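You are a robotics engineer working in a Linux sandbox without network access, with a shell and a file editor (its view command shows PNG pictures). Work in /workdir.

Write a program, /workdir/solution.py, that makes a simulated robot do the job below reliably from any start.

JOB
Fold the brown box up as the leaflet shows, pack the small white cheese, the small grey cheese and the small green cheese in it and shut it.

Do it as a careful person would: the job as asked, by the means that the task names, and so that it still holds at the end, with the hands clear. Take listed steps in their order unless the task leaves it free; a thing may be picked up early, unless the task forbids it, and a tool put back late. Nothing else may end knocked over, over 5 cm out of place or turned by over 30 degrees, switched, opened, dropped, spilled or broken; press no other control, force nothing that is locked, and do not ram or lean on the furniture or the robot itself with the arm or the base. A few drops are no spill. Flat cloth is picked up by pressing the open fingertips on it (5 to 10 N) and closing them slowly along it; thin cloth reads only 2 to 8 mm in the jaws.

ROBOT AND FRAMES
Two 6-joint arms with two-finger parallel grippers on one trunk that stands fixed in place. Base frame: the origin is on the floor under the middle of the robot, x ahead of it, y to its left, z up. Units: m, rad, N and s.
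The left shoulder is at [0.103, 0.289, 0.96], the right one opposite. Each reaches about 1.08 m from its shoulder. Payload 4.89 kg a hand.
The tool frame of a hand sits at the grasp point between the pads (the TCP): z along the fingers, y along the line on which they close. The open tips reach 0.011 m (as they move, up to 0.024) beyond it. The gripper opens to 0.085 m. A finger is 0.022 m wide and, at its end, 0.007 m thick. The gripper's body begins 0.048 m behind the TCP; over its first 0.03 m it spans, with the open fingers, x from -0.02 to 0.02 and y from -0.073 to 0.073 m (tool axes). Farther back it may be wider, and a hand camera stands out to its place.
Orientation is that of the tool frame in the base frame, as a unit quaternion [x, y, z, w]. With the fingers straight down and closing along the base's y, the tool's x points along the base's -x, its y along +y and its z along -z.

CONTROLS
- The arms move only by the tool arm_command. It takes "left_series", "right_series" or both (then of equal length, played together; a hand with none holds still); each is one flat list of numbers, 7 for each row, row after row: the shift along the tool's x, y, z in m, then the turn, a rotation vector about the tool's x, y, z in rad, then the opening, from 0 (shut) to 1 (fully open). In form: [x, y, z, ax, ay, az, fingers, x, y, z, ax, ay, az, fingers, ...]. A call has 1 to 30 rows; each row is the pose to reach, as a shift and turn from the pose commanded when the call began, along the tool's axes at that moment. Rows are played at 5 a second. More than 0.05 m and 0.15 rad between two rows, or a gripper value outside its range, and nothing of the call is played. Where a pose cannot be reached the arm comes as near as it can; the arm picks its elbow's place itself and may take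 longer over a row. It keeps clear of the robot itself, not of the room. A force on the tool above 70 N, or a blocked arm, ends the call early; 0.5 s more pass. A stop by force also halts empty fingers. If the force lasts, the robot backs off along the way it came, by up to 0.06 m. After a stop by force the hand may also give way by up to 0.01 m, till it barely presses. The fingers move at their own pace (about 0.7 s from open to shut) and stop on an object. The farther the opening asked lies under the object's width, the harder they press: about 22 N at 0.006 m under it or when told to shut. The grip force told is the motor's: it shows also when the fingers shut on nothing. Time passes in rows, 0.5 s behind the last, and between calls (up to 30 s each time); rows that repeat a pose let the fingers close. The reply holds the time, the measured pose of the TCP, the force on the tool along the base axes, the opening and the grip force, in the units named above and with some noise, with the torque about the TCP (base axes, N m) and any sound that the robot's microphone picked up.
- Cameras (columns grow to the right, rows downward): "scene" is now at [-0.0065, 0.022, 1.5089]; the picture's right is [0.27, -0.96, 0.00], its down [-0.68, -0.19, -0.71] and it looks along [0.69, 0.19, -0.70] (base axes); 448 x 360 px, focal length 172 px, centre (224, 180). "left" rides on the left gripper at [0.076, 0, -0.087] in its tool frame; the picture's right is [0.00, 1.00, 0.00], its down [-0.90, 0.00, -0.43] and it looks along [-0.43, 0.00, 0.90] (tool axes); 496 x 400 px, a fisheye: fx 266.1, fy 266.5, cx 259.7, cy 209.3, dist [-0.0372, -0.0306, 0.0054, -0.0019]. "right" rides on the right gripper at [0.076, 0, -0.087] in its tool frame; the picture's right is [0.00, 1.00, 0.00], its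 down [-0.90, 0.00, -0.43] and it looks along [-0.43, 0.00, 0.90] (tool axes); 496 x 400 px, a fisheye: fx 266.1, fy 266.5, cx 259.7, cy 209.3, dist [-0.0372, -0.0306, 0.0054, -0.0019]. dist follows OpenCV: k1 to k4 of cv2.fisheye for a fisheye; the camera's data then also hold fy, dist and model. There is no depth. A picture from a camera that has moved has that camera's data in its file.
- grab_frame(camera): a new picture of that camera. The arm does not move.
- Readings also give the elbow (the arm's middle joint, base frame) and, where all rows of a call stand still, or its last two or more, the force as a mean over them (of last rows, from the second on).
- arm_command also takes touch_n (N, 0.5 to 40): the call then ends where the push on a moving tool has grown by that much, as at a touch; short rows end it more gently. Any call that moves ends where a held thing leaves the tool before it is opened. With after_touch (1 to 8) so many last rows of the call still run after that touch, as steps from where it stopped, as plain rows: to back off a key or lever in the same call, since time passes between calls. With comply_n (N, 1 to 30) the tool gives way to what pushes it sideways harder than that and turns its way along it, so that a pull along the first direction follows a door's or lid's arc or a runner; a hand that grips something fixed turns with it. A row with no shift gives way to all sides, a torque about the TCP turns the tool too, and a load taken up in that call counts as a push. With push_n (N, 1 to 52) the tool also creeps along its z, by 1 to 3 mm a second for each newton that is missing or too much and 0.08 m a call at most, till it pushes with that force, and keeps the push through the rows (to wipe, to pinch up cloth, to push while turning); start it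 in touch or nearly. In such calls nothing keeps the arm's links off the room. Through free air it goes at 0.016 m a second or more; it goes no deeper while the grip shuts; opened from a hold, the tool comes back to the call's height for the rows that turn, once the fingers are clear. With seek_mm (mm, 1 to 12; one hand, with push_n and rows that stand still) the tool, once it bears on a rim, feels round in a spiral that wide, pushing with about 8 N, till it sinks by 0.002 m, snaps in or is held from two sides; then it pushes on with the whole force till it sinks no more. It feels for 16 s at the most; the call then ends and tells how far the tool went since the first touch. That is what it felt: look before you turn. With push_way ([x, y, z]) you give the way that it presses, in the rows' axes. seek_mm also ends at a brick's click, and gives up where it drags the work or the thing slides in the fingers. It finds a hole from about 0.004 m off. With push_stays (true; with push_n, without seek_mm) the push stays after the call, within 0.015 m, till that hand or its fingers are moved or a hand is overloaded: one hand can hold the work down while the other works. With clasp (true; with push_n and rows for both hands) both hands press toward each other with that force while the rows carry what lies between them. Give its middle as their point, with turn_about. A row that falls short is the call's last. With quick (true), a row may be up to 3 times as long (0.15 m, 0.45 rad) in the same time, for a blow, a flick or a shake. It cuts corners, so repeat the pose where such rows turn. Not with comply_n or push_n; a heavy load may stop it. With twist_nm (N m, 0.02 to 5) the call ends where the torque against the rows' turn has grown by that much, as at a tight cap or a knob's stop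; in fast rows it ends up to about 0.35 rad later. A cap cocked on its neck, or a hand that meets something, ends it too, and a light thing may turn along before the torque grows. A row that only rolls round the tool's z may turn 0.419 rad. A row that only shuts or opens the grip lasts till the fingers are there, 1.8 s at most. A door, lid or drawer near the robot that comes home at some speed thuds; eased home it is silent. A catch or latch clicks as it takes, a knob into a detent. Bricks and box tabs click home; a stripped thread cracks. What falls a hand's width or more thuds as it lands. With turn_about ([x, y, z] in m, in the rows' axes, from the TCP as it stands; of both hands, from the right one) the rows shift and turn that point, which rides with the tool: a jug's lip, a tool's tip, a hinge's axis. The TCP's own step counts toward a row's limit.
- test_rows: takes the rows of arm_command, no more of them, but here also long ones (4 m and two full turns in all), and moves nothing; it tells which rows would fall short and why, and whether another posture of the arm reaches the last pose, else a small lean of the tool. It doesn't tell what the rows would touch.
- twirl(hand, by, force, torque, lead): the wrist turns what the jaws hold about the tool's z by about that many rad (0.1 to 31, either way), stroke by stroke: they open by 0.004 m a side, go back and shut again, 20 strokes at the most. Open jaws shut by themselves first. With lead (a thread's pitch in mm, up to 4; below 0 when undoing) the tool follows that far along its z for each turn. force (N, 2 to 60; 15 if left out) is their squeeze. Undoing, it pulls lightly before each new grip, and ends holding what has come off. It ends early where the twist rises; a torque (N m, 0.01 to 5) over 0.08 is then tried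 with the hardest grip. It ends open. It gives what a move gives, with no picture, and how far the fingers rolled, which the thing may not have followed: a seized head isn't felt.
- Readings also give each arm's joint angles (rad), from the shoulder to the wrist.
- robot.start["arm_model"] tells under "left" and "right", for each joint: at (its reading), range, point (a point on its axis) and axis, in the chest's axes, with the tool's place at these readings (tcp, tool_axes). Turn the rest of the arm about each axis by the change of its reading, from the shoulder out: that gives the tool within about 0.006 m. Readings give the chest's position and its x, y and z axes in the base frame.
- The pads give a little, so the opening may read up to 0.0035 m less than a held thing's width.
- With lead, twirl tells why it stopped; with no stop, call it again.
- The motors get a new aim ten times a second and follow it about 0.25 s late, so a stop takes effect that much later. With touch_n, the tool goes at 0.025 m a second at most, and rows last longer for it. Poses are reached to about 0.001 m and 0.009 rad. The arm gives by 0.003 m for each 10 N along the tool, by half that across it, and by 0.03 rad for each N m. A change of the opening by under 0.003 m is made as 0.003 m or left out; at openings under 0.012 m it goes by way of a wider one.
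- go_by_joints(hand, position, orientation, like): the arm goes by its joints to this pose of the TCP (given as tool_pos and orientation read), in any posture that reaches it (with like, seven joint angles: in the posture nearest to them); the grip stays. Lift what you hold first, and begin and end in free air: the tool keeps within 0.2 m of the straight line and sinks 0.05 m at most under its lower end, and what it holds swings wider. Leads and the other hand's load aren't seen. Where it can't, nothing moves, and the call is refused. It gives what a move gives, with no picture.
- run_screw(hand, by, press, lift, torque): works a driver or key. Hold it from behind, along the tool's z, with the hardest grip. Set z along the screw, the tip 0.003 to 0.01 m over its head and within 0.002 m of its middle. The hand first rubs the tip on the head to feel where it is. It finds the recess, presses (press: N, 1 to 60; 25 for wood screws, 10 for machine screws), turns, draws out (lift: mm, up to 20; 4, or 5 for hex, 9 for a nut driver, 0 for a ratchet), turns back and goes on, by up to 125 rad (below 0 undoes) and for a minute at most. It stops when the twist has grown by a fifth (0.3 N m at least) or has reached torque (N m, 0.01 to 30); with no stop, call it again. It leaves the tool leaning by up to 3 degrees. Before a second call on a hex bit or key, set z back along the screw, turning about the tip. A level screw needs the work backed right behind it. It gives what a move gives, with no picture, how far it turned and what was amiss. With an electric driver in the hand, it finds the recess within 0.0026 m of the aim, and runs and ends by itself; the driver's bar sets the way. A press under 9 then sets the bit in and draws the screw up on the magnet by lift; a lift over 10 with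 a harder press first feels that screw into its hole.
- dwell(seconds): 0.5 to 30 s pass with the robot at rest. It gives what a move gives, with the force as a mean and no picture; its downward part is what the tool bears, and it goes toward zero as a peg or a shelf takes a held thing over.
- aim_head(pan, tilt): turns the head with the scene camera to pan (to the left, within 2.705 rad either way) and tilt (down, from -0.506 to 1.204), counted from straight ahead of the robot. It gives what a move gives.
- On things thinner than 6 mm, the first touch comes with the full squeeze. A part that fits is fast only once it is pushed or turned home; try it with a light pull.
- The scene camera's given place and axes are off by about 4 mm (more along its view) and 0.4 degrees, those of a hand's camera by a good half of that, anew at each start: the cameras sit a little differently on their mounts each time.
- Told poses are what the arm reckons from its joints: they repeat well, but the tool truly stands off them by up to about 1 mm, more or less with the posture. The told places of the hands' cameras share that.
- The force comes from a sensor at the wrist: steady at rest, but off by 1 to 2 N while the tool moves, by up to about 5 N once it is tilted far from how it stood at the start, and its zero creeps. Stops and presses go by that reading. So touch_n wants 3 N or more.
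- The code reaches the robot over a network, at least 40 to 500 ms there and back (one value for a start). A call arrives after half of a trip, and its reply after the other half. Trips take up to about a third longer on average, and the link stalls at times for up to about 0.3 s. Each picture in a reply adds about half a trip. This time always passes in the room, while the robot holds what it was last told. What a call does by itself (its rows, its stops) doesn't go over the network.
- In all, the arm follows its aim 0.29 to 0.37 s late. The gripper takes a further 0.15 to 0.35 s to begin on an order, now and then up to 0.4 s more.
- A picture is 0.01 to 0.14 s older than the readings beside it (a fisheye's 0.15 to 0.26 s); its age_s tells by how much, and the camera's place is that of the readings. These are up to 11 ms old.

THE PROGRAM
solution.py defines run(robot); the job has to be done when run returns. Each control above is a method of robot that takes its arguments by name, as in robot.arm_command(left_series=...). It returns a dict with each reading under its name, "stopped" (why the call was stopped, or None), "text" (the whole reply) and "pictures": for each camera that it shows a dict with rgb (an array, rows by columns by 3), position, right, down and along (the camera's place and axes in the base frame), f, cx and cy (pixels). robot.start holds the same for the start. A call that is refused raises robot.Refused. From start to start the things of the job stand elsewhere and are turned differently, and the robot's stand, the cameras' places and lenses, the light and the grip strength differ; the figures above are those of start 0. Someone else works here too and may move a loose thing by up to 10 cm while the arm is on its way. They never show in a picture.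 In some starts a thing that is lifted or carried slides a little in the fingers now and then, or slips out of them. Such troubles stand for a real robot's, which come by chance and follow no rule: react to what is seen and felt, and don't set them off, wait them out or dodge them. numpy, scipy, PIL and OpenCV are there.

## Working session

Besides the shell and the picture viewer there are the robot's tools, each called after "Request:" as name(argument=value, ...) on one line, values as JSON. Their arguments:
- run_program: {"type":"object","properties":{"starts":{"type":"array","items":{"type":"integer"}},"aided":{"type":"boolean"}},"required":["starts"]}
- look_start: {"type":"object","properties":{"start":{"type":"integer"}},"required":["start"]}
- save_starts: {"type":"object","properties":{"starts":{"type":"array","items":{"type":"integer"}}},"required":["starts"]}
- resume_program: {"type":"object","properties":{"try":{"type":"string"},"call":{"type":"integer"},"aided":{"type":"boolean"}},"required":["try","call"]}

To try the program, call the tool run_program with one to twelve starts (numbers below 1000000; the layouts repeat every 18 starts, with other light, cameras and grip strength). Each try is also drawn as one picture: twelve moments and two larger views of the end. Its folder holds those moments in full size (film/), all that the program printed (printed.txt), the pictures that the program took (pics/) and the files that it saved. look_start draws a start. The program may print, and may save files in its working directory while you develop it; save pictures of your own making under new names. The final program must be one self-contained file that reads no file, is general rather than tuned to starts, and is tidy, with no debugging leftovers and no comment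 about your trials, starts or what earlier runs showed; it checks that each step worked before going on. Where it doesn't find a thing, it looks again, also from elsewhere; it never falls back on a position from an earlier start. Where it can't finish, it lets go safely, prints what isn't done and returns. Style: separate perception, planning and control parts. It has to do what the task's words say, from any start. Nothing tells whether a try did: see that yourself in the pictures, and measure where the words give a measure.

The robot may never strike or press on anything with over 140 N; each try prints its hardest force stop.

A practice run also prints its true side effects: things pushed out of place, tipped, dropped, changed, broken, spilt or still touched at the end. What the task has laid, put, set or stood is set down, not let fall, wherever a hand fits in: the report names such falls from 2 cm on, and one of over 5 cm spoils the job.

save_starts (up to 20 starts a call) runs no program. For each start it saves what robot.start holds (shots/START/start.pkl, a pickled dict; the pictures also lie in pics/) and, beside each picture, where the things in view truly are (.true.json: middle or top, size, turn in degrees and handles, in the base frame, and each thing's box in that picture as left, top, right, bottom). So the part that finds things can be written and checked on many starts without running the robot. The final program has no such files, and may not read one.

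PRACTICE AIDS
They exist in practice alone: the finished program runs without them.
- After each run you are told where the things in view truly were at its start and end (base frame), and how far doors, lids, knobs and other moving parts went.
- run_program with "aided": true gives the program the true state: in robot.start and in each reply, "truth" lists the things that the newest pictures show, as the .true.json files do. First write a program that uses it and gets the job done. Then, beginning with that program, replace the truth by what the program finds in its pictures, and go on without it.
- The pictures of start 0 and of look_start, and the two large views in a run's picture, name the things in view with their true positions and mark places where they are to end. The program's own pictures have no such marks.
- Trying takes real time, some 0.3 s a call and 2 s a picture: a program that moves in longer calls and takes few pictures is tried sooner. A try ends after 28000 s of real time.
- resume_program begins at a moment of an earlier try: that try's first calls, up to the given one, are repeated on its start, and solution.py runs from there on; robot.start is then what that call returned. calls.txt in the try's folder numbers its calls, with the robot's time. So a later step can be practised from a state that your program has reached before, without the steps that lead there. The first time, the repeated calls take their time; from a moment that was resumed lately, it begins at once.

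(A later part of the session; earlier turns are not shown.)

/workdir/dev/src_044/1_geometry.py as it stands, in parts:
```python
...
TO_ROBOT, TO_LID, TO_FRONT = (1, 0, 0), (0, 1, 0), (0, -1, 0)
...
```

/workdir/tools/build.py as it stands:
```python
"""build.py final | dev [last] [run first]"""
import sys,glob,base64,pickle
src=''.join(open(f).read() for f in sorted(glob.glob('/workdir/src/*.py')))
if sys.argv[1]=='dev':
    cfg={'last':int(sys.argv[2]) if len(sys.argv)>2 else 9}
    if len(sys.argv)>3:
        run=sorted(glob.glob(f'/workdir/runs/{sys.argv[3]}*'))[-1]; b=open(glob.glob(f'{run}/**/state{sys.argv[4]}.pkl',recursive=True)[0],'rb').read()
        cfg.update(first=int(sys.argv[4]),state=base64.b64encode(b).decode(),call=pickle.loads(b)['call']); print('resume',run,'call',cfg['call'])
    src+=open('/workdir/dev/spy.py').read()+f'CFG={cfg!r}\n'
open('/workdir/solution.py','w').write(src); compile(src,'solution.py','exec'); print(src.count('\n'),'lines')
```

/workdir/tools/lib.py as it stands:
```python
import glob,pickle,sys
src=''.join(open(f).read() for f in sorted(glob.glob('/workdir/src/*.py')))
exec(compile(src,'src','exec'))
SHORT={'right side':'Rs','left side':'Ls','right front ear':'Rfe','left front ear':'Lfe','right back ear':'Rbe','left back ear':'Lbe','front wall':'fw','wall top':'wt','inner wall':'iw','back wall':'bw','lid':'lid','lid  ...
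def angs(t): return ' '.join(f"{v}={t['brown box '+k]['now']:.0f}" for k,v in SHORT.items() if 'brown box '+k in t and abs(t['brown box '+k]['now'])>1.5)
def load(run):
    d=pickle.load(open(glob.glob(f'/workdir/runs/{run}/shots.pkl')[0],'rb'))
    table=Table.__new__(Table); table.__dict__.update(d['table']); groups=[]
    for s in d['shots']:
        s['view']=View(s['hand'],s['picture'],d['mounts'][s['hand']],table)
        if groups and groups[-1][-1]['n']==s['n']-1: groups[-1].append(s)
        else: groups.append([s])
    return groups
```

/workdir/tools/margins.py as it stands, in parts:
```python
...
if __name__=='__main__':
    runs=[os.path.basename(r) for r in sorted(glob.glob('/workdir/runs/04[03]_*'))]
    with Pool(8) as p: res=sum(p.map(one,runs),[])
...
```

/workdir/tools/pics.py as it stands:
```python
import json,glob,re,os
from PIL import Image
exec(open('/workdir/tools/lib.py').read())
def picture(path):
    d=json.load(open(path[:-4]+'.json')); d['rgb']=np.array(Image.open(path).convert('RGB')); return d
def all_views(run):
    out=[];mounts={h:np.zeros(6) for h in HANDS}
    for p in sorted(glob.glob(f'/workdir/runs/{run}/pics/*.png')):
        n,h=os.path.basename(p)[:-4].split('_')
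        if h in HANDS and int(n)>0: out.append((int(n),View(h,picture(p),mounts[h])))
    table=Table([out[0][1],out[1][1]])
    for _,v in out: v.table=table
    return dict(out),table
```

```bash
cd /workdir
python3 tools/build.py final; sed -n 30,200p tools/dry.py | cut -c1-180 | tail -40; LIM=0.25 timeout 500 python3 tools/dry.py all 1 | tail -40 | cut -c1-160
```

```text
1353 lines
                assert np.linalg.norm(p-s.cmd[h][0])<=0.0501 and Rot.from_matrix(R@s.cmd[h][1].T).magnitude()<=0.1501
                s.cmd[h]=(p,R); s.gap[h]=v[k,6]*85; a=s.arms[h]
                s.q[h],e=a.ik(p,R,s.q[h]); we=max(we,(e,h))
                m=np.minimum(s.q[h]-a.rng[:,0],a.rng[:,1]-s.q[h]); wl=min(wl,(m.min(),f'{h[0]}{m.argmin()}'))
            (A,an),(B,bn)=[spheres(s.arms[h],s.q[h],s.gap[h]) for h in ('left','right')]
            D=np.linalg.norm(A[:,None,:3]-B[None,:,:3],axis=2)-A[:,3:]-B[:,3]; i,j=np.unravel_index(D.argmin(),D.shape)
            wc=min(wc,(D.min(),an[i]+'/'+bn[j]))
            for X,nm,h in ((A,an,'L'),(B,bn,'R')):
                z=np.where((X[:,0]>0.56)&(np.array(nm)!='finger'),X[:,2]-X[:,3]-0.74,1); wt=min(wt,(z.min(),h+nm[z.argmin()]))
        bad=we[0]>3e-4 or wc[0]<0.015 or wt[0]<0.01 or wl[0]<LIM
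        s.worst=[max(s.worst[0],we[0]),min(s.worst[1],wc[0]),min(s.worst[2],wt[0])]
        if s.verbose>1 or (bad and s.verbose):
            print(f'#{s.n} {fr.function}:{fr.lineno} ik {we[0]*1e3:.1f}{we[1][:1]} clear {wc[0]*1e3:.0f} {wc[1]} table {wt[0]*1e3:.0f} {wt[1]} limit {wl[0]:.2f} {wl[1]}',file=sys.s
        r=s.reply('as much as was asked' if 'touch_n' in kw and fr.function!='grip_cheese' else None); r['text']='click' if 'push_n' in kw else ''; s.per[fr.function]=s.per.get(fr.

EDGES={0:(.624,.549,-.535),1:(.632,.55,-.583),2:(.64,.399,-.749),3:(.582,.501,-.553),4:(.586,.551,-.569),5:(.634,.454,-.747),6:(.58,.452,-.658),7:(.632,.498,-.605),8:(.636,.404,-.7
def dry(start,v,steps):
    src=''.join(open(f).read() for f in sorted(glob.glob('/workdir/src/*.py')))
    src=src.replace('if not clasped','if False').replace("raise Trouble('the inner wall does not roll over')",'pass').replace('@ hinge.out > 3','@ hinge.out > -99')
    g={'__name__':'sol'}; exec(compile(src,'solution.py','exec'),g)
    f=Fake(start,verbose=v); th={t['name']:t for t in f.truth}; b=th['brown box']
    W={'box':g['Frame'](*b['centre'][:2],np.radians(b['yaw']+90)),**{k:np.array(th[f'small {k} cheese']['centre'][:2]) for k in g['CHEESES']}}
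    class V:
        def __init__(s,*a): pass
    def tinit(s,views): s.front,s.left,s.right=EDGES[start]
    g['Table'].__init__=tinit
    sb,cc=g['slide_blank'],g['carry_cheese']
    def sb2(a,box,goal): sb(a,box,goal); W['box']=goal
    def cc2(a,hand,so,ta,tilt,h):
        place,target=so[0],ta[0]; cc(a,hand,so,ta,tilt,h); k=min(g['CHEESES'],key=lambda k:np.linalg.norm(W[k]-place)); W[k]=target
        if not h: print(f'   {hand} {k} {place.round(2)}->{target.round(2)} tilt {tilt:.0f}',file=sys.stderr)
    def lk(views,box,angles,states): return states[0]
    g.update(View=V,search_box=lambda *a:W['box'],fit_box=lambda *a,**k:W['box'],likeliest=lk,find_cheese=lambda v,k,*a:W[k],covered_places=lambda *a:np.zeros((0,2)),slide_blank=sb
    job=g['Job'](f)
    for name,step in job.steps()[:steps]:
        step()
    print('start',start,'calls',f.n,'time',round(f.t),'worst',np.round(np.array(f.worst)*1e3,1),{k:round(t) for k,t in f.per.items()} if v>1 or steps>5 else '',file=sys.stderr)
if __name__=='__main__':
    for s in (range(18) if sys.argv[1]=='all' else map(int,sys.argv[1].split(','))):
        dry(s,int(sys.argv[2]) if len(sys.argv)>2 else 1,int(sys.argv[3]) if len(sys.argv)>3 else 99)   left white [0.68 0.22]->[0.68 0.28] tilt 12
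   left grey [0.8  0.31]->[0.81 0.33] tilt 12
start 0 calls 278 time 494 worst [ 0.1 21.4 39.3] {'find_things': 5, 'locate_box': 80, 'shift_cheese': 4, 'pick_cheese': 13, 'grip_cheese': 32, 'carry_cheese': 37, 'slide_blank': 13, 'raise_side': 7, 'hold_down': 37, 'feel_hinge': 27, 'pry': 17, 'raise_panel': 27, 'fold_ears': 34, 'roll_front': 6, 'crease_inner_wall': 4, 'raise_front_wall': 6, 'roll_inner_wall': 10, 'press_wall_top': 13, 'raise_lid_edge': 15, 'raise_back': 20, 'shut_lid': 24}
start 1 calls 252 time 458 worst [ 0.1 21.5 39.3] {'find_things': 4, 'locate_box': 79, 'slide_blank': 11, 'raise_side': 7, 'hold_down': 37, 'feel_hinge': 27, 'pry': 17, 'raise_panel': 27, 'fold_ears': 34, 'roll_front': 6, 'crease_inner_wall': 4, 'raise_front_wall': 6, 'roll_inner_wall': 10, 'press_wall_top': 13, 'raise_lid_edge': 15, 'raise_back': 20, 'pick_cheese': 9, 'grip_cheese': 19, 'carry_cheese': 25, 'shut_lid': 24}
   left white [0.72 0.05]->[0.72 0.17] tilt 12
   left grey [0.86 0.13]->[0.91 0.17] tilt 12
start 2 calls 278 time 492 worst [ 0.1 21.5 39.3] {'find_things': 4, 'locate_box': 81, 'shift_cheese': 4, 'pick_cheese': 13, 'grip_cheese': 32, 'carry_cheese': 36, 'slide_blank': 13, 'raise_side': 7, 'hold_down': 37, 'feel_hinge': 27, 'pry': 17, 'raise_panel': 27, 'fold_ears': 34, 'roll_front': 6, 'crease_inner_wall': 4, 'raise_front_wall': 6, 'roll_inner_wall': 10, 'press_wall_top': 13, 'raise_lid_edge': 15, 'raise_back': 20, 'shut_lid': 24}
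   left white [0.65 0.22]->[0.65 0.27] tilt 12
   left grey [0.95 0.07]->[0.82 0.17] tilt 15
start 3 calls 278 time 495 worst [ 0.1 21.9 39.3] {'find_things': 5, 'locate_box': 81, 'shift_cheese': 4, 'pick_cheese': 13, 'grip_cheese': 32, 'carry_cheese': 37, 'slide_blank': 13, 'raise_side': 8, 'hold_down': 37, 'feel_hinge': 27, 'pry': 17, 'raise_panel': 27, 'fold_ears': 34, 'roll_front': 6, 'crease_inner_wall': 4, 'raise_front_wall': 6, 'roll_inner_wall': 10, 'press_wall_top': 13, 'raise_lid_edge': 15, 'raise_back': 20, 'shut_lid': 24}
   left white [0.76 0.2 ]->[0.73 0.22] tilt 12
start 4 calls 265 time 476 worst [ 0.1 21.7 39.3] {'find_things': 4, 'locate_box': 81, 'shift_cheese': 2, 'pick_cheese': 11, 'grip_cheese': 26, 'carry_cheese': 30, 'slide_blank': 12, 'raise_side': 7, 'hold_down': 37, 'feel_hinge': 27, 'pry': 17, 'raise_panel': 27, 'fold_ears': 34, 'roll_front': 6, 'crease_inner_wall': 4, 'raise_front_wall': 6, 'roll_inner_wall': 10, 'press_wall_top': 13, 'raise_lid_edge': 15, 'raise_back': 20, 'shut_lid': 24}
   left grey [0.74 0.11]->[0.73 0.17] tilt 12
   left green [0.94 0.  ]->[0.94 0.17] tilt 19
   left white [1.05 0.16]->[0.95 0.27] tilt 31
start 5 calls 291 time 510 worst [ 0.1 21.5 39.3] {'find_things': 4, 'locate_box': 80, 'shift_cheese': 5, 'pick_cheese': 16, 'grip_cheese': 38, 'carry_cheese': 43, 'slide_blank': 11, 'raise_side': 8, 'hold_down': 37, 'feel_hinge': 27, 'pry': 17, 'raise_panel': 27, 'fold_ears': 34, 'roll_front': 6, 'crease_inner_wall': 4, 'raise_front_wall': 6, 'roll_inner_wall': 10, 'press_wall_top': 13, 'raise_lid_edge': 15, 'raise_back': 20, 'shut_lid': 24}
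   left green [1.05 0.08]->[0.9  0.23] tilt 37
start 6 calls 265 time 474 worst [ 0.1 21.8 33.8] {'find_things': 4, 'locate_box': 79, 'slide_blank': 11, 'shift_cheese': 2, 'pick_cheese': 11, 'grip_cheese': 26, 'carry_cheese': 31, 'raise_side': 8, 'hold_down': 37, 'feel_hinge': 27, 'pry': 17, 'raise_panel': 27, 'fold_ears': 34, 'roll_front': 6, 'crease_inner_wall': 4, 'raise_front_wall': 6, 'roll_inner_wall': 10, 'press_wall_top': 13, 'raise_lid_edge': 15, 'raise_back': 20, 'shut_lid': 24}
   left grey [0.86 0.14]->[0.86 0.17] tilt 12
start 7 calls 265 time 474 worst [ 0.1 21.6 39.3] {'find_things': 4, 'locate_box': 80, 'shift_cheese': 2, 'pick_cheese': 10, 'grip_cheese': 26, 'carry_cheese': 30, 'slide_blank': 12, 'raise_side': 7, 'hold_down': 37, 'feel_hinge': 27, 'pry': 17, 'raise_panel': 27, 'fold_ears': 34, 'roll_front': 6, 'crease_inner_wall': 4, 'raise_front_wall': 6, 'roll_inner_wall': 10, 'press_wall_top': 13, 'raise_lid_edge': 15, 'raise_back': 20, 'shut_lid': 24}
   right white [0.88 0.2 ]->[ 0.7  -0.46] tilt 31
   right grey [1.   0.02]->[ 0.96 -0.2 ] tilt 35
   left green [0.99 0.12]->[ 0.85 -0.22] tilt 28
#73 raise_side:901 ik 0.1l clear 49 elbow/w3 table 139 Lcam limit 0.22 l2
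#149 press_wall_top:969 ik 0.0l clear 46 w2/w3 table 88 Rpalm limit 0.25 l2
start 8 calls 291 time 526 worst [ 0.1 25.2 38.6] {'find_things': 4, 'locate_box': 81, 'shift_cheese': 9, 'pick_cheese': 19, 'grip_cheese': 38, 'carry_cheese': 48, 'slide_blank': 15, 'raise_side': 8, 'hold_down': 37, 'feel_hinge': 27, 'pry': 17, 'raise_panel': 27, 'fold_ears': 34, 'roll_front': 6, 'crease_inner_wall': 4, 'raise_front_wall': 6, 'roll_inner_wall': 10, 'press_wall_top': 13, 'raise_lid_edge': 15, 'raise_back': 20, 'shut_lid': 24}
   left white [0.98 0.03]->[0.87 0.18] tilt 23
start 9 calls 265 time 474 worst [ 0.1 21.5 39.3] {'find_things': 5, 'locate_box': 80, 'shift_cheese': 2, 'pick_cheese': 10, 'grip_cheese': 26, 'carry_cheese': 31, 'slide_blank': 11, 'raise_side': 7, 'hold_down': 37, 'feel_hinge': 27, 'pry': 17, 'raise_panel': 27, 'fold_ears': 34, 'roll_front': 6, 'crease_inner_wall': 4, 'raise_front_wall': 6, 'roll_inner_wall': 10, 'press_wall_top': 13, 'raise_lid_edge': 15, 'raise_back': 20, 'shut_lid': 24}
   left green [0.8  0.21]->[0.83 0.25] tilt 12
start 10 calls 265 time 479 worst [ 0.1 21.9 39.3] {'find_things': 5, 'locate_box': 81, 'shift_cheese': 3, 'pick_cheese': 11, 'grip_cheese': 26, 'carry_cheese': 30, 'slide_blank': 13, 'raise_side': 7, 'hold_down': 37, 'feel_hinge': 27, 'pry': 17, 'raise_panel': 27, 'fold_ears': 34, 'roll_front': 6, 'crease_inner_wall': 4, 'raise_front_wall': 6, 'roll_inner_wall': 10, 'press_wall_top': 13, 'raise_lid_edge': 15, 'raise_back': 20, 'shut_lid': 24}
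   left white [0.82 0.15]->[0.82 0.17] tilt 12
   right grey [ 0.97 -0.11]->[0.72 0.17] tilt 15
   right green [ 1.03 -0.02]->[0.81 0.27] tilt 38
start 11 calls 291 time 512 worst [ 0.1 21.9 31.9] {'find_things': 4, 'locate_box': 79, 'shift_cheese': 6, 'pick_cheese': 16, 'grip_cheese': 38, 'carry_cheese': 45, 'slide_blank': 12, 'raise_side': 8, 'hold_down': 37, 'feel_hinge': 27, 'pry': 17, 'raise_panel': 27, 'fold_ears': 34, 'roll_front': 6, 'crease_inner_wall': 4, 'raise_front_wall': 6, 'roll_inner_wall': 10, 'press_wall_top': 13, 'raise_lid_edge': 15, 'raise_back': 20, 'shut_lid': 24}
   left grey [0.72 0.1 ]->[0.72 0.17] tilt 12
   left green [0.94 0.04]->[0.91 0.24] tilt 16
start 12 calls 278 time 495 worst [ 0.1 21.6 39.3] {'find_things': 5, 'locate_box': 81, 'shift_cheese': 3, 'pick_cheese': 13, 'grip_cheese': 32, 'carry_cheese': 37, 'slide_blank': 14, 'raise_side': 7, 'hold_down': 37, 'feel_hinge': 27, 'pry': 17, 'raise_panel': 27, 'fold_ears': 34, 'roll_front': 6, 'crease_inner_wall': 4, 'raise_front_wall': 6, 'roll_inner_wall': 10, 'press_wall_top': 13, 'raise_lid_edge': 15, 'raise_back': 20, 'shut_lid': 24}
   left white [ 0.68 -0.02]->[0.68 0.17] tilt 12
   left green [0.89 0.1 ]->[0.89 0.17] tilt 12
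   left grey [ 0.89 -0.04]->[0.79 0.17] tilt 12
start 13 calls 291 time 508 worst [ 0.1 21.8 39.3] {'find_things': 4, 'locate_box': 80, 'shift_cheese': 4, 'pick_cheese': 15, 'grip_cheese': 38, 'carry_cheese': 43, 'slide_blank': 12, 'raise_side': 7, 'hold_down': 37, 'feel_hinge': 27, 'pry': 17, 'raise_panel': 27, 'fold_ears': 34, 'roll_front': 6, 'crease_inner_wall': 4, 'raise_front_wall': 6, 'roll_inner_wall': 10, 'press_wall_top': 13, 'raise_lid_edge': 15, 'raise_back': 20, 'shut_lid': 24}
start 14 calls 252 time 455 worst [ 0.1 21.5 39.3] {'find_things': 5, 'locate_box': 79, 'slide_blank': 11, 'raise_side': 7, 'hold_down': 37, 'feel_hinge': 27, 'pry': 17, 'raise_panel': 27, 'fold_ears': 34, 'roll_front': 6, 'crease_inner_wall': 4, 'raise_front_wall': 6, 'roll_inner_wall': 10, 'press_wall_top': 13, 'raise_lid_edge': 15, 'raise_back': 20, 'pick_cheese': 8, 'grip_cheese': 19, 'carry_cheese': 24, 'shut_lid': 24}
   left white [0.67 0.12]->[0.68 0.17] tilt 12
   left green [0.99 0.05]->[0.9  0.25] tilt 25
start 15 calls 278 time 493 worst [ 0.1 21.9 39.3] {'find_things': 4, 'locate_box': 80, 'shift_cheese': 4, 'pick_cheese': 13, 'grip_cheese': 32, 'carry_cheese': 37, 'slide_blank': 11, 'raise_side': 8, 'hold_down': 37, 'feel_hinge': 27, 'pry': 17, 'raise_panel': 27, 'fold_ears': 34, 'roll_front': 6, 'crease_inner_wall': 4, 'raise_front_wall': 6, 'roll_inner_wall': 10, 'press_wall_top': 13, 'raise_lid_edge': 15, 'raise_back': 20, 'shut_lid': 24}
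   left grey [0.87 0.13]->[0.87 0.17] tilt 12
   left green [0.99 0.13]->[0.91 0.26] tilt 19
start 16 calls 278 time 494 worst [ 0.1 21.6 39.3] {'find_things': 4, 'locate_box': 80, 'shift_cheese': 4, 'pick_cheese': 13, 'grip_cheese': 32, 'carry_cheese': 36, 'slide_blank': 12, 'raise_side': 8, 'hold_down': 37, 'feel_hinge': 27, 'pry': 17, 'raise_panel': 27, 'fold_ears': 34, 'roll_front': 6, 'crease_inner_wall': 4, 'raise_front_wall': 6, 'roll_inner_wall': 10, 'press_wall_top': 13, 'raise_lid_edge': 15, 'raise_back': 20, 'shut_lid': 24}
   left green [0.61 0.05]->[0.65 0.23] tilt 12
   left grey [0.76 0.04]->[0.81 0.17] tilt 12
start 17 calls 278 time 494 worst [ 0.1 21.6 39.3] {'find_things': 5, 'locate_box': 81, 'shift_cheese': 3, 'pick_cheese': 13, 'grip_cheese': 32, 'carry_cheese': 37, 'slide_blank': 14, 'raise_side': 7, 'hold_down': 37, 'feel_hinge': 27, 'pry': 17, 'raise_panel': 27, 'fold_ears': 34, 'roll_front': 6, 'crease_inner_wall': 4, 'raise_front_wall': 6, 'roll_inner_wall': 10, 'press_wall_top': 13, 'raise_lid_edge': 15, 'raise_back': 20, 'shut_lid': 24}
```

```bash
cd /workdir && python3 tools/build.py dev && grep -h 'grip_cheese' runs/043_*/log.txt | grep -o 'g[0-9]*/[0-9.]*' | awk -F/ '{print $2}' | sort -n | tail -8 | tr '\n' ' '; echo; grep -h 'carry_cheese' runs/043_*/log.txt | grep -o 'g[0-9]*/[0-9.]*' | awk -F/ '{print $2}' | sort -n | tail -8 | tr '\n' ' '; echo;  grep -B7 -A3 'slipped' runs/043_start19/log.txt | cut -c1-170
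```

```text
1431 lines
5.1 5.2 5.4 5.8 6.2 6.2 8.1 10.5 
5.6 5.8 5.8 5.8 6.1 6.5 7.6 7.9 
#216 433.5 grip_cheese:1059 |L(-178.8 -456.8 7.2) F(1 0 -0) g54/0.1 | Rs=90 Ls=90 Rbe=96 Lbe=91 wt=89 iw=90 bw=40 lid=18 flap=46 Rw=89 Lw=88 B(-1.0 -0.1) 0.5
#217 434.9 grip_cheese:1060 |L(-178.9 -456.8 6.9) F(0 0 -0) g52/1.9 | Rs=90 Ls=90 Rbe=96 Lbe=91 wt=89 iw=90 bw=40 lid=18 flap=46 Rw=89 Lw=88 B(-1.0 -0.1) 0.5
#218 436.2 grip_cheese:1059 |L(-178.8 -456.8 7.3) F(0 0 -0) g55/0.0 | Rs=90 Ls=90 Rbe=96 Lbe=91 wt=89 iw=90 bw=40 lid=18 flap=46 Rw=89 Lw=88 B(-1.0 -0.1) 0.5
#219 437.8 grip_cheese:1060 |L(-178.9 -456.8 6.8) F(1 0 0) g52/5.8 | Rs=90 Ls=90 Rbe=96 Lbe=91 wt=89 iw=90 bw=40 lid=18 flap=46 Rw=89 Lw=88 B(-1.0 -0.1) 0.5
#220 440.5 carry_cheese:1079 |L(-39.0 -164.9 64.7) F(1 -0 -0) g50/0.0 | Rs=90 Ls=90 Rfe=90 Lfe=90 fw=89 wt=89 iw=90 lid=18 flap=46 Rw=89 Lw=88 B(-1.0 -0.1) 0.5
    >> stopped in row 10 (left hand): the held thing left the tool; the commanded pose is now the measured one
#221 442.3 carry_cheese:1079 |L(36.9 -9.8 64.3) F(0 -0 -1) g50/0.0 | Rs=90 Ls=90 Rfe=90 Lfe=90 Rbe=96 Lbe=91 fw=89 wt=89 iw=90 bw=40 flap=46 B(-0.9 -0.1) 0.5
!! Setback: the cheese slipped out of the jaws.
#222 443.7 withdraw:812 |L(53.2 -10.2 172.3) F(0 0 -1) g50/0.0 | Rs=90 Rfe=90 Lfe=90 Rbe=96 fw=89 wt=89 iw=90 lid=18 flap=46 Rw=89 Lw=88 B(-0.9 -0.2) 0.5
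#223 445.1 withdraw:812 |R(-1.5 343.9 193.2) F(1 0 1) g0/35.8 | Rs=90 Rfe=90 Lfe=90 Rbe=96 fw=89 wt=89 iw=90 bw=40 lid=18 flap=46 Rw=89 B(-0.8 -0.2) 0.5
#224 447.1 locate_box:1176 |L(19.8 -119.7 214.8) F(1 0 0) g85/0.0 | Rs=90 Ls=90 Rfe=90 Lfe=90 fw=89 wt=89 iw=90 lid=18 flap=46 Rw=89 Lw=88 B(-1.0 -0.1) 0.5
```

Request:
run_program(starts=[41,44,36,39], aided=true)

```text
start 41: the program ran to its end; ended at 598 s after 317 calls; force stops 0; side effects: none; picture: runs/045_start41/film.png
truly, at the start (base frame, m): brown box middle [0.78, -0.139, 0.741], turned -172.0 degrees; small white cheese middle [1.054, 0.163, 0.749], turned 167.0 degrees; brown box inside top [0.781, -0.14, 0.743], turned -172.0 degrees; small grey cheese middle [0.736, 0.109, 0.749], turned -17.0 degrees; small green cheese middle [0.943, 0.004, 0.749], turned 6.0 degrees; brown box right back ear middle [0.686, -0.259, 0.741], turned to 0.0 degrees (shut 90.0, open 0.0); brown box right side middle [0.67, -0.155, 0.741], turned to 0.0 degrees (shut 90.0, open 0.0); brown box right lid wing middle [0.711, -0.362, 0.741], turned to 0.0 degrees (shut 90.0, open 0.0); brown box right front ear middle [0.655, -0.049, 0.741], turned to -0.0 degrees (shut 90.0, open 0.0); brown box back wall middle [0.796, -0.244, 0.741], turned to -0.0 degrees (shut 90.0, open 0.0); brown box lid middle [0.81, -0.344, 0.741], turned to 0.0 degrees (shut 90.0, open 0.0); brown box front wall middle [0.765, -0.034, 0.741], turned to -0.0 degrees (shut 90.0, open 0.0); brown box wall top middle [0.761, -0.006, 0.741], turned to -0.0 degrees (shut 90.0, open 0.0); brown box inner wall middle [0.757, 0.021, 0.741], turned to 0.0 degrees (shut 90.0, open 0.0); brown box lid flap middle [0.824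, -0.439, 0.741], turned to 0.0 degrees (shut 90.0, open 0.0)
truly, at the end (base frame, m): brown box middle [0.741, -0.097, 0.741], turned 178.0 degrees; brown box wall top middle [0.743, -0.018, 0.791], turned to 89.1 degrees (shut 90.0, open 0.0); brown box lid flap middle [0.743, -0.027, 0.77], turned to 86.8 degrees (shut 90.0, open 0.0); brown box front wall middle [0.743, -0.015, 0.766], turned to 89.4 degrees (shut 90.0, open 0.0); brown box inner wall middle [0.743, -0.022, 0.766], turned to 90.1 degrees (shut 90.0, open 0.0); brown box right front ear middle [0.686, -0.017, 0.766], turned to 89.6 degrees (shut 90.0, open 0.0); brown box lid middle [0.741, -0.104, 0.79], turned to 92.7 degrees (shut 90.0, open 0.0); brown box back wall middle [0.739, -0.179, 0.766], turned to 87.4 degrees (shut 90.0, open 0.0); brown box right back ear middle [0.68, -0.174, 0.766], turned to 89.4 degrees (shut 90.0, open 0.0); brown box right lid wing middle [0.658, -0.099, 0.771], turned to 88.6 degrees (shut 90.0, open 0.0); brown box right side middle [0.654, -0.094, 0.766], turned to 89.4 degrees (shut 90.0, open 0.0); brown box left lid wing middle [0.824, -0.103, 0.771], turned to 87.8 degrees (shut 90.0, open 0.0); brown box left side middle [0.828, -0.099, 0.766], turned to 89.4 degrees (shut 90.0, open 0.0); box leaflet middle [1.095, -0.356, 0.873], turned -98.0 degrees
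truly, parts that move: brown box right back ear turns from 90 (shut) to 0 (open) degrees: 0 at the start, -30.5 to 163.8 on the way, 89.4 at the end; brown box right side turns from 90 (shut) to 0 (open) degrees: 0 at the start, 0 to 147.5 on the way, 89.4 at the end; brown box right lid wing turns from 90 (shut) to 0 (open) degrees: 0 at the start, 0 to 154.1 on the way, 88.6 at the end; brown box right front ear turns from 90 (shut) to 0 (open) degrees: -0 at the start, -30.6 to 147.3 on the way, 89.6 at the end; brown box back wall turns from 90 (shut) to 0 (open) degrees: -0 at the start, -1.3 to 90.6 on the way, 87.4 at the end; brown box lid turns from 90 (shut) to 0 (open) degrees: 0 at the start, -0.4 to 92.7 on the way, 92.7 at the end; brown box front wall turns from 90 (shut) to 0 (open) degrees: -0 at the start, -0.2 to 90.5 on the way, 89.4 at the end; brown box wall top turns from 90 (shut) to 0 (open) degrees: -0 at the start, -0 to 93 on the way, 89.1 at the end
Setback: the cheese slipped out of the jaws.
done Rs=89 Rfe=90 Lfe=90 Rbe=89 fw=89 wt=89 iw=90 bw=87 lid=93 flap=87 Rw=89

start 44: the program ran to its end; ended at 586 s after 313 calls; force stops 0; side effects: none; picture: runs/045_start44/film.png
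truly, at the start (base frame, m): brown box middle [0.849, -0.238, 0.741], turned 13.0 degrees; small white cheese middle [0.877, 0.202, 0.749], turned -86.0 degrees; brown box inside top [0.849, -0.236, 0.743], turned 13.0 degrees; small grey cheese middle [0.998, 0.025, 0.749], turned 175.0 degrees; small green cheese middle [0.991, 0.115, 0.749], turned -33.0 degrees; brown box left front ear middle [0.766, -0.368, 0.741], turned to -0.0 degrees (shut 90.0, open 0.0); brown box left side middle [0.741, -0.263, 0.741], turned to 0.0 degrees (shut 90.0, open 0.0); brown box left back ear middle [0.717, -0.161, 0.741], turned to 0.0 degrees (shut 90.0, open 0.0); brown box front wall middle [0.874, -0.341, 0.741], turned to -0.0 degrees (shut 90.0, open 0.0); brown box wall top middle [0.88, -0.368, 0.741], turned to -0.0 degrees (shut 90.0, open 0.0); brown box inner wall middle [0.886, -0.395, 0.741], turned to 0.0 degrees (shut 90.0, open 0.0); brown box lid flap middle [0.779, 0.058, 0.741], turned to 0.0 degrees (shut 90.0, open 0.0); brown box back wall middle [0.825, -0.134, 0.741], turned to -0.0 degrees (shut 90.0, open 0.0); brown box left lid wing middle [0.702, -0.056, 0.741], turned to 0.0 degrees (shut 90.0, open 0.0); brown box right front ear middle [0.982, -0.317, 0.741], turned to -0.0 degrees (shut 90.0, open 0.0); brown box right side middle [0.957, -0.212, 0.741], turned to 0.0 degrees (shut 90.0, open 0.0)
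truly, at the end (base frame, m): brown box middle [0.74, 0.047, 0.741], turned 1.0 degrees; brown box wall top middle [0.741, -0.032, 0.791], turned to 88.6 degrees (shut 90.0, open 0.0); brown box lid flap middle [0.741, -0.023, 0.771], turned to 87.1 degrees (shut 90.0, open 0.0); brown box front wall middle [0.741, -0.035, 0.766], turned to 89.4 degrees (shut 90.0, open 0.0); brown box inner wall middle [0.741, -0.028, 0.767], turned to 90.6 degrees (shut 90.0, open 0.0); brown box left front ear middle [0.683, -0.032, 0.766], turned to 89.6 degrees (shut 90.0, open 0.0); brown box lid middle [0.74, 0.054, 0.791], turned to 92.5 degrees (shut 90.0, open 0.0); brown box back wall middle [0.739, 0.13, 0.766], turned to 87.4 degrees (shut 90.0, open 0.0); brown box left back ear middle [0.679, 0.125, 0.766], turned to 89.4 degrees (shut 90.0, open 0.0); brown box left lid wing middle [0.657, 0.05, 0.772], turned to 89.3 degrees (shut 90.0, open 0.0); brown box left side middle [0.653, 0.046, 0.766], turned to 89.4 degrees (shut 90.0, open 0.0); brown box right side middle [0.826, 0.048, 0.766], turned to 89.3 degrees (shut 90.0, open 0.0)
truly, parts that move: brown box left front ear turns from 90 (shut) to 0 (open) degrees: -0 at the start, -34 to 147.8 on the way, 89.6 at the end; brown box left side turns from 90 (shut) to 0 (open) degrees: 0 at the start, 0 to 148.3 on the way, 89.4 at the end; brown box left back ear turns from 90 (shut) to 0 (open) degrees: 0 at the start, -34 to 164.9 on the way, 89.4 at the end; brown box front wall turns from 90 (shut) to 0 (open) degrees: -0 at the start, -0.2 to 90.5 on the way, 89.4 at the end; brown box wall top turns from 90 (shut) to 0 (open) degrees: -0 at the start, -0 to 92.7 on the way, 88.6 at the end; brown box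 inner wall turns from 90 (shut) to 0 (open) degrees: 0 at the start, 0 to 128.2 on the way, 90.6 at the end; brown box lid flap turns from 90 (shut) to 0 (open) degrees: 0 at the start, 0 to 99.6 on the way, 87.1 at the end; brown box back wall turns from 90 (shut) to 0 (open) degrees: -0 at the start, -1.3 to 90.6 on the way, 87.4 at the end
Setback: the jaws missed the white cheese.
done Ls=89 Rfe=90 Lfe=90 Lbe=89 fw=89 wt=89 iw=91 bw=87 lid=92 flap=87 Lw=89

start 36: the program ran to its end; ended at 578 s after 286 calls; force stops 0; side effects: none; picture: runs/045_start36/film.png
truly, at the start (base frame, m): brown box middle [0.849, 0.042, 0.741], turned 164.0 degrees; small white cheese middle [0.683, 0.216, 0.749], turned -79.0 degrees; brown box inside top [0.848, 0.04, 0.743], turned 164.0 degrees; small grey cheese middle [0.802, 0.312, 0.749], turned 140.0 degrees; small green cheese middle [0.935, 0.286, 0.749], turned -61.0 degrees; brown box right lid wing middle [0.693, -0.132, 0.741], turned to 0.0 degrees (shut 90.0, open 0.0); brown box right back ear middle [0.713, -0.029, 0.741], turned to 0.0 degrees (shut 90.0, open 0.0); brown box right front ear middle [0.772, 0.176, 0.741], turned to -0.0 degrees (shut 90.0, open 0.0); brown box lid middle [0.791, -0.157, 0.741], turned to 0.0 degrees (shut 90.0, open 0.0); brown box lid flap middle [0.764, -0.25, 0.741], turned to 0.0 degrees (shut 90.0, open 0.0); brown box back wall middle [0.819, -0.06, 0.741], turned to -0.0 degrees (shut 90.0, open 0.0); brown box right side middle [0.742, 0.073, 0.741], turned to 0.0 degrees (shut 90.0, open 0.0); brown box inner wall middle [0.894, 0.197, 0.741], turned to 0.0 degrees (shut 90.0, open 0.0)
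truly, at the end (base frame, m): brown box middle [0.737, -0.09, 0.741], turned 179.0 degrees; brown box wall top middle [0.739, -0.011, 0.791], turned to 88.7 degrees (shut 90.0, open 0.0); brown box lid flap middle [0.739, -0.02, 0.772], turned to 87.4 degrees (shut 90.0, open 0.0); brown box front wall middle [0.739, -0.008, 0.766], turned to 89.4 degrees (shut 90.0, open 0.0); brown box inner wall middle [0.739, -0.015, 0.767], turned to 90.4 degrees (shut 90.0, open 0.0); brown box lid middle [0.737, -0.097, 0.791], turned to 92.1 degrees (shut 90.0, open 0.0); brown box back wall middle [0.735, -0.173, 0.766], turned to 87.3 degrees (shut 90.0, open 0.0); brown box right back ear middle [0.676, -0.167, 0.766], turned to 89.4 degrees (shut 90.0, open 0.0); brown box right lid wing middle [0.654, -0.091, 0.772], turned to 89.1 degrees (shut 90.0, open 0.0); brown box right side middle [0.65, -0.088, 0.766], turned to 89.3 degrees (shut 90.0, open 0.0); brown box left side middle [0.824, -0.092, 0.766], turned to 89.3 degrees (shut 90.0, open 0.0)
truly, parts that move: brown box right lid wing turns from 90 (shut) to 0 (open) degrees: 0 at the start, 0 to 155 on the way, 89.1 at the end; brown box right back ear turns from 90 (shut) to 0 (open) degrees: 0 at the start, -39.7 to 165.2 on the way, 89.4 at the end; brown box right front ear turns from 90 (shut) to 0 (open) degrees: -0 at the start, -39.8 to 147.9 on the way, 89.6 at the end; brown box lid turns from 90 (shut) to 0 (open) degrees: 0 at the start, -0.3 to 92.1 on the way, 92.1 at the end; brown box lid flap turns from 90 (shut) to 0 (open) degrees: 0 at the start, 0 to 102.5 on the way, 87.4 at the end; brown box back wall turns from 90 (shut) to 0 (open) degrees: -0 at the start, -1.2 to 90.6 on the way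, 87.3 at the end; brown box right side turns from 90 (shut) to 0 (open) degrees: 0 at the start, 0 to 149.7 on the way, 89.3 at the end; brown box inner wall turns from 90 (shut) to 0 (open) degrees: 0 at the start, 0 to 125.5 on the way, 90.4 at the end
done Rs=89 Rfe=90 Lfe=90 Rbe=89 fw=89 wt=89 iw=90 bw=87 lid=92 flap=87 Rw=89

start 39: the program ran to its end; ended at 638 s after 288 calls; force stops 0; side effects: none; picture: runs/045_start39/film.png
truly, at the start (base frame, m): brown box middle [0.73, 0.013, 0.741], turned -164.0 degrees; small white cheese middle [0.652, 0.215, 0.749], turned 48.0 degrees; brown box inside top [0.73, 0.011, 0.743], turned -164.0 degrees; small grey cheese middle [0.952, 0.074, 0.749], turned 24.0 degrees; small green cheese middle [0.915, 0.205, 0.749], turned -173.0 degrees; brown box right back ear middle [0.653, -0.12, 0.741], turned to 0.0 degrees (shut 90.0, open 0.0); brown box right side middle [0.623, -0.018, 0.741], turned to 0.0 degrees (shut 90.0, open 0.0); brown box right lid wing middle [0.692, -0.217, 0.741], turned to 0.0 degrees (shut 90.0, open 0.0); brown box back wall middle [0.76, -0.089, 0.741], turned to -0.0 degrees (shut 90.0, open 0.0); brown box right front ear middle [0.593, 0.085, 0.741], turned to -0.0 degrees (shut 90.0, open 0.0); brown box lid middle [0.788, -0.186, 0.741], turned to 0.0 degrees (shut 90.0, open 0.0); brown box front wall middle [0.7, 0.115, 0.741], turned to -0.0 degrees (shut 90.0, open 0.0); brown box lid flap middle [0.815, -0.279, 0.741], turned to 0.0 degrees (shut 90.0, open 0.0); brown box wall top middle [0.692, 0.142, 0.741], turned to -0.0 degrees (shut 90.0, open 0.0); brown box inner wall middle [0.685, 0.168, 0.741], turned to 0.0 degrees (shut 90.0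, open 0.0); brown box left back ear middle [0.866, -0.057, 0.741], turned to 0.0 degrees (shut 90.0, open 0.0)
truly, at the end (base frame, m): brown box middle [0.734, -0.095, 0.741], turned 180.0 degrees; brown box wall top middle [0.734, -0.017, 0.791], turned to 87.9 degrees (shut 90.0, open 0.0); brown box lid flap middle [0.734, -0.025, 0.77], turned to 86.4 degrees (shut 90.0, open 0.0); brown box front wall middle [0.734, -0.014, 0.766], turned to 89.4 degrees (shut 90.0, open 0.0); brown box inner wall middle [0.734, -0.021, 0.767], turned to 91.6 degrees (shut 90.0, open 0.0); brown box right front ear middle [0.677, -0.017, 0.766], turned to 89.6 degrees (shut 90.0, open 0.0); brown box lid middle [0.734, -0.103, 0.79], turned to 92.9 degrees (shut 90.0, open 0.0); brown box back wall middle [0.734, -0.178, 0.766], turned to 87.4 degrees (shut 90.0, open 0.0); brown box right lid wing middle [0.651, -0.099, 0.771], turned to 87.8 degrees (shut 90.0, open 0.0); brown box right side middle [0.647, -0.095, 0.766], turned to 89.4 degrees (shut 90.0, open 0.0); brown box left side middle [0.821, -0.096, 0.766], turned to 89.3 degrees (shut 90.0, open 0.0)
truly, parts that move: brown box right back ear turns from 90 (shut) to 0 (open) degrees: 0 at the start, -28.2 to 162.1 on the way, 89.4 at the end; brown box right side turns from 90 (shut) to 0 (open) degrees: 0 at the start, 0 to 146.9 on the way, 89.4 at the end; brown box right lid wing turns from 90 (shut) to 0 (open) degrees: 0 at the start, 0 to 150.6 on the way, 87.8 at the end; brown box back wall turns from 90 (shut) to 0 (open) degrees: -0 at the start, -1.3 to 90.6 on the way, 87.4 at the end; brown box right front ear turns from 90 (shut) to 0 (open) degrees: -0 at the start, -28.2 to 149 on the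 way, 89.6 at the end; brown box lid turns from 90 (shut) to 0 (open) degrees: 0 at the start, -0.4 to 92.9 on the way, 92.9 at the end; brown box front wall turns from 90 (shut) to 0 (open) degrees: -0 at the start, -0.2 to 90.5 on the way, 89.4 at the end; brown box lid flap turns from 90 (shut) to 0 (open) degrees: 0 at the start, 0 to 98.7 on the way, 86.4 at the end
done Rs=89 Rfe=90 Lfe=90 Rbe=89 fw=89 wt=88 iw=92 bw=87 lid=93 flap=86 Rw=88
```

```bash
cd /workdir && python3 - <<'E'
import glob,re
for f in sorted(glob.glob('runs/04[35]_*/log.txt')):
    seq=[];cur=[];out=[]
    for l in open(f):
        m=re.search(r'(grip_cheese|carry_cheese|set_down):(\d+).*? g(\d+)/([\d.]+)',l)
        if m and float(m[4])>0.4 : cur.append(('c' if m[1]!='grip_cheese' else '')+m[4])
        if not m and cur and not l.startswith('    >>'): out.append(' '.join(cur)); cur=[]
    print(f[5:16],' | '.join(out))
E
grep -B8 -A1 'slipped' runs/045_start41/log.txt | cut -c1-110;  grep -B14 -A22 'missed' runs/045_start44/log.txt | grep -E 'CHEESE|!!|#.*(touch|pick)' | cut -c1-110
```

```text
043_start19 2.3 c1.7 c2.7 c3.6 | 1.9 5.8 | 3.3 c4.0 c3.3 c3.7 | 2.8 c2.1 c2.4 c3.2
043_start21 10.5 3.6 c3.3 c3.1 c3.6 | 2.6 c2.4 c2.6 c2.1 | 2.3 c2.4 c2.1 c5.5 | 2.2 c2.6 c2.8 c3.5 | 3.9 c4.1 c4.0 c5.1
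043_start22 0.7 1.4 6.2 c5.8 c6.5 c6.1 | 2.1 c1.7 c1.2 c2.4 | 2.6 c2.4 c2.1 c3.1 | 2.0 c2.2 c2.4 c3.2
043_start23 1.7 0.8 5.2 c5.0 c5.4 c5.5 | 2.1 c1.7 c1.0 c1.5 | 1.2 3.5 c3.5 c3.8 c3.9 | 1.8 1.8 4.8 c4.8 c5.2 c5.2 | 1.4 1.7 5.1 c5.1 c5.3 c5.5 | 2.1 c1.9 c2.5 c2.6
043_start24 1.8 2.2 8.1 c7.9 c7.6 c8.3 | 3.3 c3.4 c2.8 c3.6 | 2.8 c2.9 c2.3 c3.1 | 3.5 c2.9 c3.0 c4.1
043_start25 2.1 c1.8 c2.0 c3.2 | 3.0 c2.5 c3.0 c3.5 | 2.8 c2.9 c2.8 c3.0 | 2.3 c2.4 c3.1 c2.9
043_start26 1.8 3.5 3.2 c3.6 c3.1 c3.2 | 2.0 c1.7 c1.7 c1.7 | 4.4 c4.4 c4.4 c3.9 | 1.5 5.4 c5.8 c5.8 c5.3 | 2.4 c3.3 c2.6 c3.7 | 2.4 c2.8 c2.8 c3.6
043_start27 1.3 4.5 c4.6 c4.4 c4.8 | 2.8 c2.7 c2.6 c3.1 | 2.2 c2.2 c2.6 c3.3 | 2.2 c1.6 c2.1 c3.4
043_start29 1.8 6.2 c6.1 c5.6 c6.1 | 2.6 c2.5 c2.4 c2.4 | 2.8 c2.8 c3.0 c3.1 | 2.0 c2.5 c1.7 c3.2 | 3.0 c3.2 c3.0 c3.5 | 2.5 c2.1 c1.8 c3.0
043_start32 4.2 c4.4 c3.6 c4.5 | 2.3 c2.7 c2.6 c4.2 | 4.0 c4.2 c4.3 c4.1
045_start36 1.2 1.2 5.5 c5.6 c5.7 c5.2 | 2.9 2.3 c2.6 c2.8 c2.6 | 0.9 4.2 c4.6 c4.0 c5.1 | 1.1 3.6 c4.1 c4.6 c5.7 | 3.0 c2.6 c3.4 c3.3
045_start39 1.8 1.1 5.8 c5.2 c5.2 c5.8 | 1.6 1.4 5.1 c5.3 c5.6 c5.2 | 1.3 1.4 5.3 c5.6 c6.0 c5.4 | 1.4 3.4 c3.8 c3.7 c6.2 | 1.3 3.1 c3.5 c3.1 c6.3
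045_start41 1.2 1.5 3.7 c4.1 c3.6 c3.6 | 0.8 3.4 c3.5 c3.6 c3.5 | 0.8 2.9 c2.6 c3.2 c2.5 | 1.1 3.3 c3.4 c3.8 c3.7 | 0.7 1.2 3.3 | 3.2 c2.7 c2.7 c3.1 | 2.1 c1.9 c1.7 c2.6
045_start44 0.8 2.3 c1.9 c2.5 c2.2 | 1.9 2.3 6.7 c5.9 c6.7 c6.7 | 1.0 3.2 c3.2 c3.1 c3.9 | 1.5 4.4 c4.5 c4.9 c4.5 | 1.1 4.3 c4.2 c3.8 c4.5 | 2.2 c1.3 c1.8 c2.6
#256 494.4 grip_cheese:1061 |L(17.4 -264.1 6.8) F(-0 1 -0) g58/0.0 | Rfe=90 Lfe=90 Lbe=92 fw=89 wt=89 iw=90 bw
#257 495.8 grip_cheese:1063 |L(17.2 -264.0 5.9) F(-0 1 -0) g54/0.0 | Rfe=90 Lfe=90 Lbe=92 fw=89 wt=89 iw=90 bw
#258 497.2 grip_cheese:1064 |L(17.1 -264.0 5.5) F(-0 1 -0) g52/0.7 | Rfe=90 Lfe=90 Lbe=92 fw=89 wt=89 iw=90 bw
#259 498.6 grip_cheese:1063 |L(17.1 -264.0 5.5) F(-0 1 -0) g52/1.2 | Rfe=90 Lfe=90 Lbe=92 fw=89 wt=89 iw=90 bw
#260 500.1 grip_cheese:1064 |L(17.1 -264.0 5.6) F(-0 1 -0) g52/3.3 | Rfe=90 Lfe=90 Lbe=92 fw=89 wt=89 iw=90 bw
#261 502.6 carry_cheese:1083 |L(34.0 -42.8 63.4) F(0 1 -0) g50/0.1 | Rs=89 Ls=89 Rfe=90 Lfe=90 Rbe=95 fw=89 wt
    >> stopped in row 10 (left hand): the held thing left the tool; the commanded pose is now the measured one
#262 503.6 carry_cheese:1083 |L(37.1 -9.9 63.9) F(1 1 -1) g50/0.1 | Rs=89 Ls=89 Rfe=90 Lfe=90 Rbe=95 Lbe=92 fw
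!! Setback: the cheese slipped out of the jaws.
#263 505.0 withdraw:816 |L(53.1 -10.3 172.2) F(-0 -0 -1) g50/0.2 | Rs=89 Rfe=90 Lfe=90 Rbe=95 fw=89 wt=89 iw=9
  CHEESE white (0.875 0.202) true [0.877, 0.202, 0.749] err (-2.2 -0.1)
  CHEESE grey (0.997 0.023) true [0.998, 0.025, 0.749] err (-0.7 -2.1)
  CHEESE green (0.991 0.113) true [0.991, 0.115, 0.749] err (0.3 -1.6)
#17 30.9 pick_cheese:1193 |R(-123.7 421.8 101.6) F(1 0 -0) g85/0.1 |  B(-0.9 0.4) -0.1
  CHEESE white (0.873 0.199) true [0.877, 0.202, 0.749] err (-3.9 -2.6)
#20 34.3 grip_cheese:1059 touch_n=4 |R(-123.1 420.4 22.7) F(1 1 1) g77/0.4 |  B(-0.9 0.4) -0.1
!! Setback: the jaws missed the white cheese.
  CHEESE white (0.887 0.136) true [0.89, 0.137, 0.749] err (-3.0 -1.4)
#26 45.1 pick_cheese:1193 |R(-121.3 354.8 101.2) F(0 0 -0) g85/0.0 |  B(-1.0 0.1) -0.1
  CHEESE white (0.887 0.134) true [0.89, 0.137, 0.749] err (-3.1 -2.7)
#29 48.6 grip_cheese:1059 touch_n=4 |R(-122.3 353.2 14.1) F(1 0 -0) g77/0.0 |  B(-1.0 0.1) -0.1
#37 62.7 set_down:804 touch_n=3 |R(200.1 -171.0 7.9) F(1 0 0) g51/2.2 |  B(-1.2 0.1) -0.1
#44 74.8 slide_blank:841 touch_n=3 |L(-0.5 343.3 0.5) F(-1 -0 1) g85/0.1 |  B(-1.1 0.0) -0.2
```

```bash
cd /workdir && sed -i "s#runs/04\[03\]_\*#runs/'+(sys.argv[2] if len(sys.argv)>2 else '04[03]')+'_*#" tools/margins.py && python3 tools/margins.py new 045 | grep -E 'fit|ear|wing' | grep -v flat | cut -c1-140
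```

```text
fit n 49 mean [ 0.5  -0.18] sd [1.13 0.9 ] max [3.1 3.1] nofit []
near side                n=4 [2059. 2379. 2458. 2483.] med 2418.0 | 2nd [5340. 5459. 5513.]
near front ear           n=4 [ 71. 122. 134. 143.] med 128.0 | 2nd [274. 429. 450.]
far front ear            n=4 [69. 76. 77. 92.] med 77.0 | 2nd [273. 317. 374.]
near back ear            n=4 [28. 28. 31. 35.] med 30.0 | 2nd [ 88. 102. 114.]
far back ear             n=4 [20. 21. 24. 38.] med 23.0 | 2nd [ 64.  78. 124.]
far wing                 n=4 [490. 570. 611. 756.] med 591.0 | 2nd [490. 570. 756.]
near wing                n=4 [389. 413. 675. 784.] med 544.0 | 2nd [1183. 1464. 1809.]
```

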